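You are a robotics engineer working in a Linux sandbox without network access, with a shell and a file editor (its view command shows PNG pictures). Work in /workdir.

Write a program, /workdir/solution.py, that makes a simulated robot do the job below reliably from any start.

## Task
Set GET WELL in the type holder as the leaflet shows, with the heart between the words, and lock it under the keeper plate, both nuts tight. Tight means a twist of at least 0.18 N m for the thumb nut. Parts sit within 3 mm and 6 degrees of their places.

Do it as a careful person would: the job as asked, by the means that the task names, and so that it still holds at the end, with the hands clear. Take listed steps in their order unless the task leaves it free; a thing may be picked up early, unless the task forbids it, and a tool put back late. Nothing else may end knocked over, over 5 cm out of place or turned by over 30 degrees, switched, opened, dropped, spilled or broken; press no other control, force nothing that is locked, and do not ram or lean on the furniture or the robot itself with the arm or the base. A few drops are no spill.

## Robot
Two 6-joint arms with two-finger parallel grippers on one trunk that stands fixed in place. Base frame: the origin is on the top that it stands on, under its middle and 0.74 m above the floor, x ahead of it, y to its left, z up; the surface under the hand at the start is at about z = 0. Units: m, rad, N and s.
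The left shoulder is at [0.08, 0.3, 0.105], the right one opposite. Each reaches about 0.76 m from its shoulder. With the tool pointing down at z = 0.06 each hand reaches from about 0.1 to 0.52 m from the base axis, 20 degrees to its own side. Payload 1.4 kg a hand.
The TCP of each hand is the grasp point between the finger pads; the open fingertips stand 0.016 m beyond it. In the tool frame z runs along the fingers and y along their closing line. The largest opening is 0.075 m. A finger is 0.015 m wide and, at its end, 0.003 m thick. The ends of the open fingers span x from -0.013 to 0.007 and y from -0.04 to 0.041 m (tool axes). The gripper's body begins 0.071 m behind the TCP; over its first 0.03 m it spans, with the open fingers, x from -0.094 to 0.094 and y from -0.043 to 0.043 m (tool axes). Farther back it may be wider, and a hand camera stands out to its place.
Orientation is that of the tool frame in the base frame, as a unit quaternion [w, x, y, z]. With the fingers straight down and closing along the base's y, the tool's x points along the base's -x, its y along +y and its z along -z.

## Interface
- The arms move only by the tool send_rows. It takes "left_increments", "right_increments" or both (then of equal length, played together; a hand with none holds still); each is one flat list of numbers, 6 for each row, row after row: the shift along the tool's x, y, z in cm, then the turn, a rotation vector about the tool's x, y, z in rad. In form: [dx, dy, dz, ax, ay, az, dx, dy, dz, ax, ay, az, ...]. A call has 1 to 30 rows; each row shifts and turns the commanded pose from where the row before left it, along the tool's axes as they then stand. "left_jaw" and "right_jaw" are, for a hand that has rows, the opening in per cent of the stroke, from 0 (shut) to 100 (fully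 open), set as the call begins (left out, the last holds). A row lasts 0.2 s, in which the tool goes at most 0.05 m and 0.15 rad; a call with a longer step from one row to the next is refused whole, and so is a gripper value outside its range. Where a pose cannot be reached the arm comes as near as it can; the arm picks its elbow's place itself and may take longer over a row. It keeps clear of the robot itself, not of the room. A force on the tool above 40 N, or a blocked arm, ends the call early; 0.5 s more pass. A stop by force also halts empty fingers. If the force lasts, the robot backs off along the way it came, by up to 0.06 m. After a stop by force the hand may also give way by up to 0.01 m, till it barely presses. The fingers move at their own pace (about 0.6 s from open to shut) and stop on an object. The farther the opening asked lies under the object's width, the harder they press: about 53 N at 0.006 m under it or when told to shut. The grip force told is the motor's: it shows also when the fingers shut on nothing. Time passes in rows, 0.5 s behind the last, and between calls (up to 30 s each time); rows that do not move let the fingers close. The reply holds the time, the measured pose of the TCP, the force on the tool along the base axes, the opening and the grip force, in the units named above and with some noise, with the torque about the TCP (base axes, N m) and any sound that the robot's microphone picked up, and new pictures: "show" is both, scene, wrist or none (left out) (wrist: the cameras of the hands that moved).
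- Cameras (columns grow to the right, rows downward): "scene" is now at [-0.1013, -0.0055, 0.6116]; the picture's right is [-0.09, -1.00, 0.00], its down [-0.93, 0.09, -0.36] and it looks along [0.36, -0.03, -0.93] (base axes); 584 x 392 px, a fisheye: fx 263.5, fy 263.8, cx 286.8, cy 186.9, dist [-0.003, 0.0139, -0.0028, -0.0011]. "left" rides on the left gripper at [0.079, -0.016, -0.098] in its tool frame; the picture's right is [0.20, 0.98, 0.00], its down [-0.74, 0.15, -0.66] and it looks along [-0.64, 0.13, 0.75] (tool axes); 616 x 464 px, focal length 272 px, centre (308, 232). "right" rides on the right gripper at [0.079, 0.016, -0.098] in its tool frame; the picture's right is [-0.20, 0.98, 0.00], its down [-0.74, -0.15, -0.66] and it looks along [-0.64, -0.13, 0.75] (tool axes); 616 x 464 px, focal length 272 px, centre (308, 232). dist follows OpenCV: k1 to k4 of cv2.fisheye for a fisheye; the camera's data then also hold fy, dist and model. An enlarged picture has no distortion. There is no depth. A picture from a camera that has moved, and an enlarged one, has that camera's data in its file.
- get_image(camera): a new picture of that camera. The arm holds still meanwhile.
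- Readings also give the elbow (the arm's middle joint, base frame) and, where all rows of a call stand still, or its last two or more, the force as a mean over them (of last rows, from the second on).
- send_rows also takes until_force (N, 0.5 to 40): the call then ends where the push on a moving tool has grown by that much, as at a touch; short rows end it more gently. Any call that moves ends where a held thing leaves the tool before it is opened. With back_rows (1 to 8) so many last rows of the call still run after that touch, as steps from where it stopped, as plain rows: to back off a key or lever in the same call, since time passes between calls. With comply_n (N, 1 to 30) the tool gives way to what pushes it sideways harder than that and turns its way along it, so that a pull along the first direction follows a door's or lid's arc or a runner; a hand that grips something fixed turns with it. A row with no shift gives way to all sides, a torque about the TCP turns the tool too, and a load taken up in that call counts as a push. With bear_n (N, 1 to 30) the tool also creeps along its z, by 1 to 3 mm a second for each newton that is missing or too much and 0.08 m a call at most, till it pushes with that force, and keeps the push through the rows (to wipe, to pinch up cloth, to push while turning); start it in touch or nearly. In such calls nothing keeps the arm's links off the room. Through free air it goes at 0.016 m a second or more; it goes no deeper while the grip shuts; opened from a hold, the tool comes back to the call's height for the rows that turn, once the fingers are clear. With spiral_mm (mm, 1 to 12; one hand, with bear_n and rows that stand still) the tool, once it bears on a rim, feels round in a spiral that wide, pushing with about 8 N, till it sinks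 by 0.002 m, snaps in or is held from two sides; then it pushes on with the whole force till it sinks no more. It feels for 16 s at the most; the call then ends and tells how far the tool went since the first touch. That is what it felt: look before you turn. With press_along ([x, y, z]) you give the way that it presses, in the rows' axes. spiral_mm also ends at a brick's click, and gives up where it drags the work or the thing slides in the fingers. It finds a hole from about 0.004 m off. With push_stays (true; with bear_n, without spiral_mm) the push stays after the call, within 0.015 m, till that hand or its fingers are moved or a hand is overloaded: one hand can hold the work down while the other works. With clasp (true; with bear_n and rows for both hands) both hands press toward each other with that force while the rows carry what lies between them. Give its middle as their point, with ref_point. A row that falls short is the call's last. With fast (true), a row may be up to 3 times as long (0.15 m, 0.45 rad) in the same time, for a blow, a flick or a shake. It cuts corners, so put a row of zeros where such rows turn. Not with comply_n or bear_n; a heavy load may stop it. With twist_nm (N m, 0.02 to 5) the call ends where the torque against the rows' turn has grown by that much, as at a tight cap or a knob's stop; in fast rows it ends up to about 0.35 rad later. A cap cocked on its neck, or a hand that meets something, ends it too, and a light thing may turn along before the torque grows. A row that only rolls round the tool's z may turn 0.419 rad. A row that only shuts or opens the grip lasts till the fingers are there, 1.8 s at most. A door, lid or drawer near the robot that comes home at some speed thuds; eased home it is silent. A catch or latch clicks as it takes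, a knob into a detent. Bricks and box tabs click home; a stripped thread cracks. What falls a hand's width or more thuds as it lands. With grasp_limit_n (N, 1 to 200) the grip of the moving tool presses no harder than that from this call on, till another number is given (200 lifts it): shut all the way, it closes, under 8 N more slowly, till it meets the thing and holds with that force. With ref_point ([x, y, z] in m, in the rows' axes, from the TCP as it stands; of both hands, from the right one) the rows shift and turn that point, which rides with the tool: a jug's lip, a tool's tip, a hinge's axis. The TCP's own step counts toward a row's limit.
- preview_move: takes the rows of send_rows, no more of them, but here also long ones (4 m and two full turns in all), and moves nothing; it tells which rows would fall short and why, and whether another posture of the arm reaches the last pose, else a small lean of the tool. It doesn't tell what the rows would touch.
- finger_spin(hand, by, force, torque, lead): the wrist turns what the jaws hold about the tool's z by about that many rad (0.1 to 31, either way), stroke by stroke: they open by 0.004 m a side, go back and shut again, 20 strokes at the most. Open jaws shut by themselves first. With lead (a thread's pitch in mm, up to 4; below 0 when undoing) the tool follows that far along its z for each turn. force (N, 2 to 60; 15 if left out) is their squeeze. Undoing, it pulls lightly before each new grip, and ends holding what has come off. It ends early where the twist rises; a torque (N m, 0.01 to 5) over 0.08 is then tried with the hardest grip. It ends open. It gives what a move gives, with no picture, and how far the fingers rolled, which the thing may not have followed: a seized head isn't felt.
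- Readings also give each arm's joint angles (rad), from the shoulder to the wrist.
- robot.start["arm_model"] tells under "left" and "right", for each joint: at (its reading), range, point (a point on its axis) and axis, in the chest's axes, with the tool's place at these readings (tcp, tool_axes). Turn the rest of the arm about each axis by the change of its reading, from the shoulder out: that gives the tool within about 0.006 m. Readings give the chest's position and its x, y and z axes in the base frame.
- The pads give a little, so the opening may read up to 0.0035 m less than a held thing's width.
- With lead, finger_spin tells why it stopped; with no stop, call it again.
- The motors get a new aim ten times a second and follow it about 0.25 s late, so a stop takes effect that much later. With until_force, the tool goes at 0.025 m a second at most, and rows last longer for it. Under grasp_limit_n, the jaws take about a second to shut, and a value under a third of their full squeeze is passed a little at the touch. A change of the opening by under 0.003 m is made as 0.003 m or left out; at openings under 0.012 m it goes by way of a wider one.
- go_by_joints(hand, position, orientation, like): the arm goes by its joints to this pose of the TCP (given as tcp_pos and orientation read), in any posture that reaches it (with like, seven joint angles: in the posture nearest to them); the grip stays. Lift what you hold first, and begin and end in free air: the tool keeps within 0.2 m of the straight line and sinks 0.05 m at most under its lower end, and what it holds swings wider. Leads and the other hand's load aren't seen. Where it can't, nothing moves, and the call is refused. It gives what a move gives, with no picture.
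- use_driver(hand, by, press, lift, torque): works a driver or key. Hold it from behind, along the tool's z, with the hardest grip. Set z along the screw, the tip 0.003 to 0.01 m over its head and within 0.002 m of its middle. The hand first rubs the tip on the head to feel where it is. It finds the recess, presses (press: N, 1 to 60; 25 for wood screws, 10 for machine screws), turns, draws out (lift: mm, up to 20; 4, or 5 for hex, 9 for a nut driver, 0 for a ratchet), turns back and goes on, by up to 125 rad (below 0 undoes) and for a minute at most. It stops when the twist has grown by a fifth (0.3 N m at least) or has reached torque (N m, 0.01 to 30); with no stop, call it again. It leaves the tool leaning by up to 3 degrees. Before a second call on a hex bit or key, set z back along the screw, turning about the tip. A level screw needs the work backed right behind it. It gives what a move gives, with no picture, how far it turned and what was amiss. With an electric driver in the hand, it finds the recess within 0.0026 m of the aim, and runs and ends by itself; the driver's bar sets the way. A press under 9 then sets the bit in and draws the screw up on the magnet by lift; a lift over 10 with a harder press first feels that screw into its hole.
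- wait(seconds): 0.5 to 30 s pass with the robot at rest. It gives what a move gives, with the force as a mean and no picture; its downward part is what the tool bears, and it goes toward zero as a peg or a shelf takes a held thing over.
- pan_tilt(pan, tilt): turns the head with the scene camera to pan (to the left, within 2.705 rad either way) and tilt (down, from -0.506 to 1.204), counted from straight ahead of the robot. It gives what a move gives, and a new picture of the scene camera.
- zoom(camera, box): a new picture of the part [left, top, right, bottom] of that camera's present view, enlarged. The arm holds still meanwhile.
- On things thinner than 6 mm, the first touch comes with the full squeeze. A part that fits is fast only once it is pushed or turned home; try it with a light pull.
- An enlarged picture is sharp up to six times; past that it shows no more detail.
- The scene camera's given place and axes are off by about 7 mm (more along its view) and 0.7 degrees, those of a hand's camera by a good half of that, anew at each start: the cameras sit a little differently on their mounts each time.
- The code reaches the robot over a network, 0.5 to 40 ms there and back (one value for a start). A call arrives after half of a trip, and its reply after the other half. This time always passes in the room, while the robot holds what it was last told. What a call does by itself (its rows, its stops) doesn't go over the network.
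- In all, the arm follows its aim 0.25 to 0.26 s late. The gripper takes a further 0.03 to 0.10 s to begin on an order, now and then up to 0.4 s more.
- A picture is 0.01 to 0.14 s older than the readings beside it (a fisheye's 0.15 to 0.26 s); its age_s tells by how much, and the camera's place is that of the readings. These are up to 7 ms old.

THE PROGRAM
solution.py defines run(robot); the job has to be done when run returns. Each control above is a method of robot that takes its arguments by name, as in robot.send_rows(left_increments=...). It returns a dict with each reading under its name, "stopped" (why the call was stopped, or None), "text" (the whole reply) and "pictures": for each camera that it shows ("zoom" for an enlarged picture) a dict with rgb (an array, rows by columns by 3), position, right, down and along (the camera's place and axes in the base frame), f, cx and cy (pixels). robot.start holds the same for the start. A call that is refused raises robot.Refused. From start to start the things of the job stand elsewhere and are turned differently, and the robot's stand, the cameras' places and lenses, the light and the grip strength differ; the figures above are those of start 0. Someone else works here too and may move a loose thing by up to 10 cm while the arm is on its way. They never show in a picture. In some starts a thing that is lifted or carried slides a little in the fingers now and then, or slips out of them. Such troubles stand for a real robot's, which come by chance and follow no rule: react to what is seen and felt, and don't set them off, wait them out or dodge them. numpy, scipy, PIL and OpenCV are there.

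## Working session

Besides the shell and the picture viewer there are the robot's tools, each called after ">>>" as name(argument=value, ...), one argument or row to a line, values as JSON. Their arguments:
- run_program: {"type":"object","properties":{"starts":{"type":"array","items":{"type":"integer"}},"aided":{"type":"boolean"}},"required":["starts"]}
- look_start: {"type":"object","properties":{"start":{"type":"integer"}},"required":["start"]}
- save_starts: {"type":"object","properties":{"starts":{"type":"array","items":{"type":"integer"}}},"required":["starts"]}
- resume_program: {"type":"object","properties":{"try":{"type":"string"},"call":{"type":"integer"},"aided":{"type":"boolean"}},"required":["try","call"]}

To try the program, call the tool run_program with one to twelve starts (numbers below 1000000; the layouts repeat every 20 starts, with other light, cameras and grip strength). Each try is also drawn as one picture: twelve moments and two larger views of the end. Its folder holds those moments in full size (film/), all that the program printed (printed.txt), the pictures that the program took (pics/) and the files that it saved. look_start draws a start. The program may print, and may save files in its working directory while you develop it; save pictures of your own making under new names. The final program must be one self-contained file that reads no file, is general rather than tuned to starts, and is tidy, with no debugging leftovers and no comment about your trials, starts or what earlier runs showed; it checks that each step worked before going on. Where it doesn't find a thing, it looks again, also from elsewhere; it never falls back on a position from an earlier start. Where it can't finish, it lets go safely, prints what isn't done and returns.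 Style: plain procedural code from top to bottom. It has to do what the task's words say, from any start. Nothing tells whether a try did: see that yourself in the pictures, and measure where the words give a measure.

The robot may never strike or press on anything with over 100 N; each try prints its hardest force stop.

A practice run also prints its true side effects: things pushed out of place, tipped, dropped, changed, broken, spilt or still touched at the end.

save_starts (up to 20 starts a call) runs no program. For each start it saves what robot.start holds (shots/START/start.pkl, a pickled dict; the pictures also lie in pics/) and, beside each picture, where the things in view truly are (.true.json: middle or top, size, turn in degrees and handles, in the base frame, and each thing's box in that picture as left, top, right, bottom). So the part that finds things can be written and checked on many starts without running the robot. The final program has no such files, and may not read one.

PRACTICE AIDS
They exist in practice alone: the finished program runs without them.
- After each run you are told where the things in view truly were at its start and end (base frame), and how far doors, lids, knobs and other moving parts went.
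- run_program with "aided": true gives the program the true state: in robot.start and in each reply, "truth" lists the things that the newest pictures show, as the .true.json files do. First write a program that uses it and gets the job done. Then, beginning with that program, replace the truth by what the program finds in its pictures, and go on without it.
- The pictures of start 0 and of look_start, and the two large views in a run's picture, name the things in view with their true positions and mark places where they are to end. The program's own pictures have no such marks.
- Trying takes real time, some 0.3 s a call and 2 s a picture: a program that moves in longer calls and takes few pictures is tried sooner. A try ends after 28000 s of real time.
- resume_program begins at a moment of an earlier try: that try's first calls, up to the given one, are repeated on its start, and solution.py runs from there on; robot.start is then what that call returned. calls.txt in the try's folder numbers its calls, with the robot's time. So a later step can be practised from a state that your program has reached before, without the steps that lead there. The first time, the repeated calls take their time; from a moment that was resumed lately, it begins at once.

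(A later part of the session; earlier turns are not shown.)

```bash
cd /workdir; ls; wc -l src/*; cat build.sh; cat src/a_geometry.py src/b_things.py
```

```text
__pycache__
build.sh
dev
mont.py
pics
runs
shots
solution.py
src
start0
tab.py
    94 src/a_geometry.py
   148 src/b_things.py
   265 src/c_vision.py
   226 src/d_find.py
   327 src/e_arm.py
   196 src/f_survey.py
   215 src/g_plan.py
   552 src/h_task.py
  2023 total
#!/bin/bash
# build.sh [extra dev files...]  -> dev build ; build.sh final -> clean
cd /workdir
if [ "$1" = final ]; then cat src/[a-y]_*.py > solution.py; else cat src/[a-y]_*.py dev/shim.py "$@" > solution.py; fi
python -m py_compile solution.py && wc -l solution.py
"""Sets GET, a heart and WELL in the type holder and locks the row under the keeper plate.

Lengths are in millimetres and angles in radians, in the base frame. A pose is a 4 x 4 matrix.
"""
import itertools

import cv2
import numpy as np
from scipy.optimize import least_squares
from scipy.spatial import ConvexHull
from scipy.spatial.transform import Rotation

# ---------------------------------------------------------------- poses

X, Y, Z = np.eye(3)
DEGREE = np.pi / 180


def turn(vector):
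    """The pose that turns by a rotation vector."""
    pose = np.eye(4)
    pose[:3, :3] = cv2.Rodrigues(np.array(vector, float))[0]
    return pose


def shift(vector):
    """The pose that shifts by a vector."""
    pose = np.eye(4)
    pose[:3, 3] = vector
    return pose


def inverse(pose):
    return np.linalg.inv(pose)


def length(vector):
    return np.linalg.norm(vector, axis=-1)


def unit(vector):
    return vector / np.maximum(length(vector), 1e-12)[..., None]


def wrap(value, period=2 * np.pi):
    return (value + period / 2) % period - period / 2


def apply(pose, points):
    return np.asarray(points, float) @ pose[:3, :3].T + pose[:3, 3]


def turn_of(pose):
    return Rotation.from_matrix(pose[:3, :3]).as_rotvec()


def heading(pose):
    return np.arctan2(pose[1, 0], pose[0, 0])


def tilt_of(pose):
    return np.arccos(np.clip(pose[2, 2], -1, 1))


def nudged(pose, step):
    """The pose shifted by step[:3] and turned about its own origin by step[3:], both along the base axes."""
    result = turn(step[3:]) @ pose
    result[:3, 3] = pose[:3, 3] + step[:3]
    return result


def difference(pose, origin):
    """The step that nudges origin into pose."""
    return np.r_[pose[:3, 3] - origin[:3, 3], turn_of(pose @ inverse(origin))]


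def standing(x, y, z, angle):
    return shift([x, y, z]) @ turn(Z * angle)


def box(half_x, half_y, low, high):
    """The corners of a box that is centred on the z axis."""
    return np.array(list(itertools.product((-half_x, half_x), (-half_y, half_y), (low, high))), float)


def drum(radius, low, high, sides=12):
    """The corners of a prism round the z axis."""
    angles = np.arange(sides) * 2 * np.pi / sides
    return np.array([(radius * np.cos(a), radius * np.sin(a), z) for a in angles for z in (low, high)])


DOWNWARD = turn(Y * np.pi)


# ---------------------------------------------------------------- the things of the job

ROW = ("G", "E", "T", "heart", "W", "E", "L", "L")
MAT_TOP, GRID = 6.0, 25.0
HOLDER_TOP, POCKET_PITCH, POCKET_DEPTH = 23.0, 19.6, 7.0
STUD_X, STUD_TOP = 104.0, 22.0
SHOULDER, BLOCK_TOP = 12.4, 24.4
PLATE_SEAT, PLATE_THICKNESS, REST_TOP = 5.0, 6.0, 15.0
NUT_HEIGHT, NUT_SEAT, NUT_TRAVEL = 18.0, PLATE_SEAT + PLATE_THICKNESS, 5.0
FINGERTIP = 16.0


def edge(start, end, face, other_face=None, step=1.5, trim=0.8):
    """Points of a straight edge, each with the edge's direction and the normals of the faces that meet there."""
    start, end = np.array(start, float), np.array(end, float)
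    way, size = unit(end - start), length(end - start)
    points = start + np.linspace(trim, size - trim, max(2, int(size / step)))[:, None] * way
    rest = np.r_[way, face, face if other_face is None else other_face]
    return np.c_[points, np.tile(rest, (len(points), 1))]


def rim(half_x, half_y, z, face, other_face=None, at=(0, 0), **spacing):
    """The edges of a level rectangle; a face is given by the outward and the upward part of its normal."""
    sides = []
    for out in (X, Y, -X, -Y):
        middle, half = np.r_[at, z] + out * [half_x, half_y, 0], np.cross(Z, out) * [half_x, half_y, 0]
        normals = [out * outward + Z * upward for outward, upward in (face, other_face or face)]
        sides.append(edge(middle - half, middle + half, *normals, **spacing))
    return np.vstack(sides)


def posts(half_x, half_y, low, high):
    """The upright edges of a box."""
    return np.vstack([edge((sx * half_x, sy * half_y, low), (sx * half_x, sy * half_y, high), sx * X, sy * Y)
                      for sx in (-1, 1) for sy in (-1, 1)])


def ring(radius, z, face, at=(0, 0), count=32):
    """The edge of a level circle."""
    angles = np.arange(count) * 2 * np.pi / count
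    out = np.c_[np.cos(angles), np.sin(angles), 0 * angles]
    normals = out * face[0] + Z * face[1]
    return np.c_[np.r_[at, z] + radius * out, np.cross(Z, out), normals, normals]


def make_shape(edges, solids=(), cores=()):
    """edges show in pictures, solids hide other things, and cores hide the shape's own edges."""
    return {"edges": np.vstack(edges), "solids": list(solids), "cores": list(cores)}


UP, SIDE, DOWN, BEVEL, UNDERCUT, INSIDE = (0, 1), (1, 0), (0, -1), (0.7, 0.7), (0.8, -0.6), (-1, 0)
POCKET_XS = (np.arange(len(ROW)) - (len(ROW) - 1) / 2) * POCKET_PITCH
STUD_XS = (-STUD_X, STUD_X)

# A block's origin is under its foot, and y points to the top of its letter.
BLOCK = make_shape(
    [rim(7.28, 8.26, BLOCK_TOP, UP, BEVEL), rim(8.03, 9.01, 23.67, SIDE, BEVEL), rim(8.03, 9.01, 12.25, SIDE),
     rim(7.72, 12.68, SHOULDER, UP, BEVEL), rim(8.06, 13.02, 12.1, SIDE, BEVEL), rim(8.06, 13.02, 1.66, SIDE, UNDERCUT),
     rim(7.0, 12.0, 0, DOWN, UNDERCUT), posts(8, 12.96, 1.66, 12), posts(8, 8.98, SHOULDER, 23.7)],
    [box(8.3, 13.3, 0.5, 12.7), box(8.3, 9.3, 12, 24.7)], [box(7.3, 12.3, 0.9, 11.8), box(7.4, 8.4, 5, 23.7)])

# The holder's origin is in its top face, x runs along the row and the red stripe lies at -y.
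HOLDER = make_shape(
    [rim(124, 36, 0, UP, trim=6, step=2), rim(125, 37, -1, BEVEL, trim=6, step=2),
     rim(90, 1.95, 0, UP, at=(0, -32.45), step=2)]
    + [rim(9.08, 14.08, 0, UP, at=(x, 0), step=2) for x in POCKET_XS]
    + [rim(8.25, 13.28, -1.15, INSIDE, at=(x, 0), step=2, trim=2) for x in POCKET_XS]
    + [ring(*circle, (x, 0)) for x in STUD_XS for circle in ((12, 3.5, BEVEL), (12, 0, (1, -0.2)))]
    + [ring(1.95, STUD_TOP, UP, (x, 0), 12) for x in STUD_XS],
    [box(125, 37, -17, 0)] + [drum(3.3, 0, STUD_TOP) + X * x for x in STUD_XS],
    [drum(radius, 0, top) + X * x for x in STUD_XS for radius, top in ((11.4, 3.4), (2.9, 20.5))])

# The plate's and a nut's origins are in their undersides.
PLATE = make_shape(
    [rim(118, 20, 5.55, UP, trim=7, step=2.5), rim(118, 20, 1, SIDE, trim=7, step=2.5),
     rim(78, 9.87, 5.55, UP, trim=2, step=2.5), rim(77.3, 9.5, 1.5, INSIDE, trim=2, step=2.5)]
    + [ring(3.44, 5.6, UP, (x, 0), 20) for x in STUD_XS],
    [box(118.5, 5.7, 0, 6) + Y * y for y in (-14.8, 14.8)] + [box(20.7, 20, 0, 6) + X * x for x in (-97.8, 97.8)],
    [box(116, 4.5, 1.5, 5.2) + Y * y for y in (-14.8, 14.8)])
NUT = make_shape(
    [ring(13.05, NUT_HEIGHT, UP, count=48), ring(14.05, 17, BEVEL, count=48), ring(14.05, 9, (1, -0.1), count=48),
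     ring(3.73, NUT_HEIGHT, UP, count=40),
     ring(14.05, 9, DOWN, count=48), ring(8, 9, DOWN), ring(8, 0, DOWN), ring(3.73, 0, DOWN, count=24)],
    [drum(14.8, 8, NUT_HEIGHT), drum(8, 0, 9)], [drum(13, 9.5, 17.5), drum(7.3, 0.5, 10)])

SHAPES = {"block": BLOCK, "nut": NUT, "plate": PLATE, "holder": HOLDER}
MIDDLES = {"block": Z * 12, "nut": Z * 12, "plate": Z * 3, "holder": Z * 0}
CORNERS = {"block": np.vstack([box(8, 13, 1, 12.2), box(7.9, 8.9, 24, 24)[::2]]),
           "nut": np.vstack([drum(14, 9, NUT_HEIGHT, 24), drum(8, 0, 9)]),
           "plate": np.vstack([box(half, 20, 0, PLATE_THICKNESS) for half in (13, 39, 65, 91, 118)])}


def middle_of(thing):
    return apply(thing["pose"], MIDDLES[thing["kind"]])


def solids_of(things):
    return [apply(thing["pose"], corners) for thing in things for corners in SHAPES[thing["kind"]]["solids"]]


def finger_shape(gap):
    """Both fingers in the tool's frame: the outline that a hand camera sees when they are wide open, and their bulk."""
    inner = [(4, 0, 16), (-6.15, 0, 16), (-17.25, 0, 4), (-25.7, 0, -8), (-34.1, 0, -20)]
    outer = [(5, 3.3, 11), (4.9, 5.7, -2), (5, 7.7, -13)]
    tip = [(6, -0.3, 16.5), (-7, -0.3, 16.5), (6, 3.2, 16.5), (-7, 3.2, 16.5)]
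    waist = [(7, -0.3, -14), (-31, -0.3, -14), (6.5, 8.6, -14), (-31, 6, -14)]
    root = [(12, 2, -72), (-62, 2, -72), (12, 30, -52), (12, 22, -72), (-62, 16, -72)]
    edges, solids = [], []
    for side in (-1, 1):
        lines = [(np.array(line) + Y * gap / 2) * [1, side, 1] for line in (inner, outer, tip + waist, waist + root)]
        edges += [edge(start, end, X, -Z, step=1) for line in lines[:2] for start, end in zip(line, line[1:])]
        solids += lines[2:]
    return make_shape(edges, solids)


def sign_masks(step):
    """Pictures of the signs that a block may bear, as they lie on its face."""
    def arc(start, end):
        angles = np.linspace(start, end, 24) * DEGREE
        return np.c_[4.75 * np.cos(angles), 5.3 * np.sin(angles)]

    def bar(y, left, right):
        return [(left, y), (right, y)]

    def stem(x, top=5.1):
        return [(x, -5.1), (x, top)]

    strokes = {"E": [stem(-3.9), bar(5.2, -3.9, 3.8), bar(0, -3.9, 3.2), bar(-5.2, -3.9, 4.1)],
               "F": [stem(-3.4), bar(5.2, -3.4, 3.8), bar(-0.6, -3.4, 3.6)],
               "L": [stem(-3.4), bar(-5.2, -3.4, 3.8)],
               "T": [stem(0), bar(5.2, -4.4, 4.4)],
               "W": [[(-5.6, 5.3), (-3, -5.3), (0, 5.3), (3, -5.3), (5.6, 5.3)]],
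               "C": [arc(38, 322)],
               "G": [arc(40, 322), [(1.7, -0.7), (4.7, -0.7), (4.7, -3.6)]]}
    t = np.linspace(0, 2 * np.pi, 60)
    heart = 0.42 * np.c_[16 * np.sin(t) ** 3, 13 * np.cos(t) - 5 * np.cos(2 * t) - 2 * np.cos(3 * t) - np.cos(4 * t) + 2.5]
    masks = {}
    for name, lines in {**strokes, "heart": [heart]}.items():
        canvas = np.zeros((180, 160), np.uint8)
        lines = [np.round(np.array(line) * [10, -10] + [80, 90]).astype(np.int32) for line in lines]
        if name == "heart":
            cv2.fillPoly(canvas, lines, 255)
        else:
            cv2.polylines(canvas, lines, False, 255, 24)
        masks[name] = cv2.resize(canvas, (round(16 / step), round(18 / step)), interpolation=cv2.INTER_AREA) / 255
    return masks
```

```bash
cd /workdir; cat src/e_arm.py
```

```text
# ---------------------------------------------------------------- the arms

ARM_BASES = {"right": np.array([60.0, -300, 0]), "left": np.array([60.0, 300, 0])}
SHOULDER_AT, UPPER_ARM, FOREARM, WRIST = np.array([20.0, 0, 105]), 264.0, np.array([245.0, 0, 60]), 74.0
TOOL_OFFSET = np.array([44.0, 0, 166.2])
JOINT_LOW, JOINT_HIGH = np.array([[-2.4, -1.4, 0.52, -1.47, -1.45, -1.98], [2.4, 1.9, 2.95, 1.47, 1.45, 1.98]])
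JOINT_FRICTION = np.array([6, 15, 14, 10, 10, 11]) * 1e-3
STROKE, TRAVEL_HEIGHT, LOAD_HEIGHT = 75.0, 95.0, 58.0
HAND_BODY = box(42, 60, -130, -66) - X * 28
HAND_POINTS = box(25, 20, 0, 0)[::2] + Z * FINGERTIP


def tool_at(arm, joints):
    """The tool's pose for swing, shoulder, elbow, wrist pitch, wrist side and roll."""
    swing, shoulder, elbow, pitch, side, roll = joints
    return (shift(arm["base"]) @ turn(Z * swing) @ shift(SHOULDER_AT) @ turn(Y * shoulder) @ shift(Z * UPPER_ARM)
            @ turn(Y * (elbow - np.pi / 2)) @ shift(FOREARM) @ turn(Y * (pitch - np.pi / 2)) @ shift(-Z * WRIST)
            @ turn(X * side) @ turn(Z * roll) @ DOWNWARD @ shift(TOOL_OFFSET))


def polar(arm, pose):
    """A tool pose as swing, the wrist's distance from the arm's base, the tool's height, lean, side lean and roll."""
    wrist = apply(pose, -TOOL_OFFSET) - arm["base"]
    swing = np.arctan2(wrist[1], wrist[0])
    axes = turn(-Z * swing) @ pose @ DOWNWARD
    return np.array([swing, length(wrist[:2]), pose[2, 3], np.arctan2(axes[0, 2], axes[2, 2]),
                     -np.arcsin(np.clip(axes[1, 2], -1, 1)), np.arctan2(axes[1, 0], axes[1, 1])])


def from_polar(arm, place):
    swing, distance, height, lean, side, roll = place
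    pose = (shift(arm["base"]) @ turn(Z * swing) @ shift(X * distance) @ turn(Y * lean) @ turn(X * side)
            @ turn(Z * roll) @ DOWNWARD @ shift(TOOL_OFFSET))
    pose[2, 3] = height
    return pose


def joints_for(arm, pose):
    """The joint angles for a tool pose; beyond its reach the arm comes out stretched."""
    swing, distance, _, lean, side, roll = polar(arm, pose)
    ahead = distance - SHOULDER_AT[0] + WRIST * np.sin(lean)
    up = apply(pose, -TOOL_OFFSET)[2] - SHOULDER_AT[2] + WRIST * np.cos(lean)
    span, forearm = np.hypot(ahead, up), length(FOREARM)
    at_shoulder = np.arccos(np.clip((UPPER_ARM ** 2 + span ** 2 - forearm ** 2) / (2 * UPPER_ARM * span), -1, 1))
    at_elbow = np.arccos(np.clip((UPPER_ARM ** 2 + forearm ** 2 - span ** 2) / (2 * UPPER_ARM * forearm), -1, 1))
    shoulder, elbow = np.arctan2(ahead, up) - at_shoulder, np.pi - at_elbow + np.arctan2(FOREARM[2], FOREARM[0])
    return np.array([swing, shoulder, elbow, lean + np.pi - shoulder - elbow, side, roll])


def joint_room(arm, pose):
    """How far the tightest joint is from its limit at a pose."""
    joints = joints_for(arm, pose) - arm["offsets"]
    return min((joints - JOINT_LOW).min(), (JOINT_HIGH - joints).min())


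def read_pose(reading, name):
    w, x, y, z = reading[name + "_orientation"]
    pose = shift(1000 * np.array(reading[name + "_tcp_pos"]))
    pose[:3, :3] = Rotation.from_quat([x, y, z, w]).as_matrix()
    return pose


def make_arm(robot, name):
    """An arm's state. Its joints truly stand at their readings plus errors, and trail their aims by lag."""
    tool, view = read_pose(robot.start, name), make_view(robot.start["pictures"][name])
    lens = {"f": view["f"], "centre": view["centre"], "size": np.array(view["rgb"].shape[1::-1])}
    return {"robot": robot, "name": name, "base": ARM_BASES[name], "reading": robot.start, "command": tool,
            "mount": inverse(tool) @ view["pose"], "lens": lens, "grid": None,
            "offsets": np.zeros(6), "errors": np.zeros(6), "lag": np.array([-JOINT_FRICTION, JOINT_FRICTION]),
            "in_step": False, "parked": False, "load": None, "failed": []}


def joints_now(arm):
    return joints_for(arm, read_pose(arm["reading"], arm["name"]))


def tool_now(arm):
    return tool_at(arm, joints_now(arm) + arm["errors"])


def gap_now(arm):
    return 1000 * arm["reading"][arm["name"] + "_finger_gap"]


def rows_through(start, poses, longest=45.0, widest=0.14):
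    """The rows that lead the commanded pose from start through the poses."""
    rows = []
    for pose in poses:
        step = difference(pose, start)
        count = int(max(length(step[:3]) / longest, length(step[3:]) / widest)) + 1
        for _ in range(count):
            rows.append(np.r_[step[:3] @ start[:3, :3] / 10, step[3:] @ start[:3, :3]] / count)
            start = nudged(start, step / count)
    return np.array(rows).reshape(-1, 6)


def send(arm, aims, rest=2, gap=None, **options):
    """Runs the arm through joint aims and lets it rest for some rows; raises if it does not get through."""
    name, poses = arm["name"], [tool_at(arm, aim) for aim in aims]
    rows = np.vstack([rows_through(arm["command"], poses), np.zeros((rest, 6))])
    if gap is not None:
        options[name + "_jaw"] = float(np.clip(100 * gap / STROKE, 0, 100))
    arm["parked"] = False
    for part in np.array_split(rows, (len(rows) + 29) // 30):
        arm["reading"] = arm["robot"].send_rows(**{name + "_increments": part.ravel().tolist()}, **options)
        trouble = arm["reading"]["stopped"] or ("out of reach" if "out of reach" in arm["reading"]["text"] else None)
        if trouble:
            arm["command"], arm["in_step"] = read_pose(arm["reading"], name), False
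            raise RuntimeError(f"the {name} arm stopped: {trouble}")
    arm["command"] = poses[-1] if poses else arm["command"]


def get_in_step(arm):
    """Makes the commanded pose known again, by a move that sets it outright. Needs free air."""
    name, reading = arm["name"], arm["reading"]
    arm["command"] = read_pose(reading, name)
    arm["reading"] = arm["robot"].go_by_joints(hand=name, position=reading[name + "_tcp_pos"],
                                               orientation=reading[name + "_orientation"],
                                               like=reading[name + "_joint angles"])
    arm["in_step"] = True


def follow(arm, poses, share=1.0, learn=True, **options):
    """Moves the tool through the poses, aiming each joint ahead by as much as its friction holds it back."""
    before, aim = joints_now(arm), joints_for(arm, arm["command"])
    middle, half = arm["lag"].mean(0), (arm["lag"][1] - arm["lag"][0]) / 2
    aims, reached, ways = [], before, np.zeros(6)
    for pose in poses:
        goal = joints_for(arm, pose) - arm["errors"]
        moving = np.abs(goal - reached) > 0.001
        ways = np.where(moving, np.sign(goal - reached), ways)
        aim, reached = np.where(moving, goal + middle + share * half * ways, aim), np.where(moving, goal, reached)
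        aims.append(aim)
    send(arm, aims, **options)
    if learn:
        after = joints_now(arm)
        for side, way in enumerate((-1, 1)):
            stuck = way * (after - before) < 0.0015
            known = (ways == way) & (~stuck | (way * (aim - after - arm["lag"][side]) > 0))
            arm["lag"][side] += known * np.where(stuck, 1.0, 0.6) * (aim - after - arm["lag"][side])
        width = np.clip(arm["lag"][1] - arm["lag"][0], 0.8 * JOINT_FRICTION, 3.5 * JOINT_FRICTION)
        arm["lag"] = np.clip(arm["lag"].mean(0), -0.04, 0.04) + np.outer([-0.5, 0.5], width)


def line(start, end, step=15.0):
    way = difference(end, start)
    count = int(max(length(way[:3]) / step, length(way[3:]) / 0.08)) + 1
    return [nudged(start, way * k / count) for k in range(1, count + 1)]


def farthest(pose, other, points):
    """The most that any of the points differs between two poses."""
    return length(apply(pose, points) - apply(other, points)).max()


def least_correction(arm, target, points):
    """The tool's pose after the smallest turn of the joints that brings its points about to their target."""
    joints = joints_now(arm) + arm["errors"]
    here = apply(tool_at(arm, joints), points).ravel()
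    slopes = np.array([apply(tool_at(arm, joints + step), points).ravel() - here for step in 1e-4 * np.eye(6)]) / 1e-4
    damping = len(points) * np.diag([25.0, 25, 25, 12, 12, 4]) ** 2
    return tool_at(arm, joints + np.linalg.solve(slopes @ slopes.T + damping, slopes @ (apply(target, points).ravel() - here)))


def move_to(arm, target, within=1.0, points=HAND_POINTS, **options):
    """Moves the tool straight through free air, and corrects it till the points of the tool are within bounds."""
    follow(arm, line(tool_now(arm), target), 0.8, **options)
    for count in range(4):
        if farthest(tool_now(arm), target, points) < within:
            break
        if count and farthest(tool_now(arm), target, points) > 8:
            raise RuntimeError(f"something is in the way of the {arm['name']} hand")
        follow(arm, [least_correction(arm, target, points)])


def press_to(arm, target):
    """Moves the tool slowly toward a pose that it may not reach for what it meets."""
    follow(arm, line(tool_now(arm), target, 2.5), 0.8, learn=False)


def come_down(arm, target, height):
    """Lowers the tool onto a pose from a height above it.

    Each joint arrives from the same side every time, so that its play and friction repeat themselves.
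    """
    above, here = shift(Z * height) @ target, tool_now(arm)
    lifted, top = shift(Z * max(above[2, 3] - here[2, 3], 0)) @ here, joints_for(arm, above)
    aside = tool_at(arm, top + np.where(joints_for(arm, target) < top - 0.0005, 0.008, -0.008))
    follow(arm, 2 * [lifted] + line(lifted, aside) + 2 * [aside] + 3 * [above] + line(above, target, 2.5), learn=False)


def route(arm, start, end):
    """Tool poses from start to end, with the hand and its load clear above the things and well away from the arm's own base."""
    first, last, load = polar(arm, start), polar(arm, end), arm["load"]
    height = max(first[2], last[2], TRAVEL_HEIGHT)
    corners = [first, np.r_[first[:2], height, first[3:]], np.r_[first[0], max(first[1], 230), height, first[3:]],
               np.r_[last[0], max(last[1], 230), height, last[3:]], np.r_[last[:2], height, last[3:]], last]
    poses = []
    for here, there in zip(corners, corners[1:]):
        way = np.abs(there - here)
        spin = abs((there - here)[[0, 5]].sum()) + way[3] + way[4]
        for share in np.linspace(0, 1, int(np.ceil(max((450 * way[0] + way[1] + way[2]) / 35, spin / 0.11))) + 1)[1:]:
            place = here + share * (there - here)
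            leaning = (from_polar(arm, place - lean * np.eye(6)[3]) for lean in np.arange(0, place[3] - there[3] + 0.6, 0.03))
            pose = next((pose for pose in leaning if joint_room(arm, pose) >= 0), from_polar(arm, place))
            if load is not None and way[2] == 0:
                pose[2, 3] += max(LOAD_HEIGHT - apply(pose @ load["held"], CORNERS[load["kind"]])[:, 2].min(), 0)
            poses.append(pose)
    return poses + [end]


def clear_of_itself(arm, poses):
    """Asks the robot whether the arm can pass through the poses."""
    poses = poses[len(poses) % (len(poses) // 20 + 1)::len(poses) // 20 + 1] + poses[-1:]
    aims = [tool_at(arm, joints_for(arm, pose) - arm["errors"]) for pose in poses]
    rows = rows_through(arm["command"], aims, np.inf, np.inf)
    reply = arm["robot"].preview_move(**{arm["name"] + "_increments": rows.ravel().tolist()})
    return "fall short" not in reply["text"]


def travel(arm, target, **options):
    arm["errors"] = arm["offsets"]
    follow(arm, route(arm, tool_now(arm), target), 0.8, **options)


def park(arm):
    """Swings the arm aside, away from the other one."""
    travel(arm, from_polar(arm, [1.2 * np.sign(arm["base"][1]), 250, 160, 0, 0, 0]))
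    arm["parked"] = True


def set_gap(arm, gap, **options):
    send(arm, [], rest=4, gap=gap, **options)
    return gap_now(arm)


# ---------------------------------------------------------------- the hand cameras

def look(arm):
    """A picture from the hand's camera. Where the mat's grid shows, it corrects the arm's errors at this place."""
    reply = arm["robot"].get_image(camera=arm["name"])
    view = make_view(reply["pictures"][arm["name"]])
    view["pose"] = tool_now(arm) @ arm["mount"]
    guess = inverse(arm["grid"]) @ view["pose"]
    seen = grid_pose(view, guess)
    if seen is not None:
        seen[:2, 3] = guess[:2, 3] + wrap(seen[:2, 3] - guess[:2, 3], GRID)
        if length(difference(seen, guess) / [9, 9, 7, 0.05, 0.05, 0.05]) < 1:
            view["pose"] = arm["grid"] @ seen
            arm["errors"] = joints_for(arm, view["pose"] @ inverse(arm["mount"])) - joints_now(arm)
    return view


def look_closely(arm, point, half_width):
    """An enlarged picture from the hand's camera that takes in so much to either side of a point."""
    whole, size = {**arm["lens"], "pose": tool_now(arm) @ arm["mount"]}, arm["lens"]["size"]
    half = size / 2 * np.clip(2 * half_width * whole["f"] / length(point - whole["pose"][:3, 3]) / size[1], 0.17, 1)
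    middle = np.clip(project(whole, point), half, size - half)
    reply = arm["robot"].zoom(camera=arm["name"], box=np.round(np.r_[middle - half, middle + half]).astype(int).tolist())
    view = make_view(reply["pictures"]["zoom"])
    view["pose"] = whole["pose"]
    return view


def hand_solids(arm):
    return [apply(tool_now(arm), corners) for corners in finger_shape(gap_now(arm))["solids"] + [HAND_BODY]]


def find_fingers(arm):
    """Corrects the camera's place on the hand by where it sees the open fingers; says whether it saw them."""
    view = {**look_closely(arm, apply(tool_now(arm), Z * 2), 42), "pose": arm["mount"]}
    spread = [6, 6, 6, 0.002, 0.002, 0.002]
    pose, score = search_edges(view, finger_shape(gap_now(arm)), np.eye(4), spread, lattice(1.5, 12, 12, 12), tries=12)
    if score > 0.6:
        arm["mount"] = inverse(pose) @ arm["mount"]
    return score > 0.6


def fit_arm(arm, sightings):
    """Finds the joints' offsets, the camera's turn on its mount and the grid's place from sightings of the grid."""
    def unpack(values):
        return np.r_[0, values[:5]], turn(values[5:8]) @ arm["mount"], standing(*values[8:10], 0, values[10])

    def gaps(values):
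        offsets, mount, grid = unpack(values)
        return np.array([difference(inverse(grid) @ tool_at(arm, joints + offsets) @ mount, seen)
                         for joints, seen in sightings])

    def misfit(values, sideways):
        found = gaps(values)
        found[:, :2] = sideways * wrap(found[:, :2], GRID)
        doubts = [0.015, 0.015, 0.025, 0.03, 0.035, 0.006, 0.006, 0.006]
        return np.r_[(found / [1.3, 1.3, 1, 0.006, 0.006, 0.006]).ravel(), values[:8] / doubts]

    def solve(values, sideways):
        return least_squares(misfit, values, args=(sideways,), loss="soft_l1", x_scale="jac", max_nfev=12)

    level, fits = solve(np.zeros(11), 0).x, []
    for roll in np.arange(-0.09, 0.1, 0.03):
        values = level + roll * np.isin(np.arange(11), (4, 10))
        values[8:10] += np.angle(np.exp(2j * np.pi * gaps(values)[:, :2] / GRID).sum(0)) * GRID / (2 * np.pi)
        fits.append(solve(values, 1))
    arm["offsets"], arm["mount"], arm["grid"] = unpack(min(fits, key=lambda fit: fit.cost).x)
    arm["errors"] = arm["offsets"]


def calibrate(arm):
    """Learns how far the arm and its camera truly are from their readings, by looking at the mat from several poses."""
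    inward = -np.sign(arm["base"][1])
    places = [(0.3, 330, 115, 0, 0, 0.3), (0.5, 400, 110, -0.3, 0, -0.9), (0.85, 390, 110, -0.1, 0, 0),
              (0.9, 290, 115, 0, 0.25, 0.7), (0.6, 330, 110, 0, 0, 1.5), (0.35, 240, 130, -0.1, -0.2, 0.8),
              (0.75, 240, 110, 0, 0, -0.3), (0.7, 350, 150, -0.3, 0, 0.6), (1.0, 350, 105, 0, 0, -0.8),
              (0.15, 300, 120, 0, 0, 1.0)]
    sightings, fingers = [], False
    for place in places:
        travel(arm, from_polar(arm, np.array(place) * [inward, 1, 1, 1, inward, inward]), gap=STROKE)
        fingers = fingers or find_fingers(arm)
        view = make_view(arm["robot"].get_image(camera=arm["name"])["pictures"][arm["name"]])
        seen = grid_pose(view, tool_now(arm) @ arm["mount"])
        sightings += [] if seen is None else [(joints_now(arm), seen)]
        if fingers and len(sightings) >= 7:
            break
    if not fingers or len(sightings) < 4:
        raise RuntimeError(f"the {arm['name']} camera does not show its fingers and the mat's grid")
    fit_arm(arm, sightings)
```

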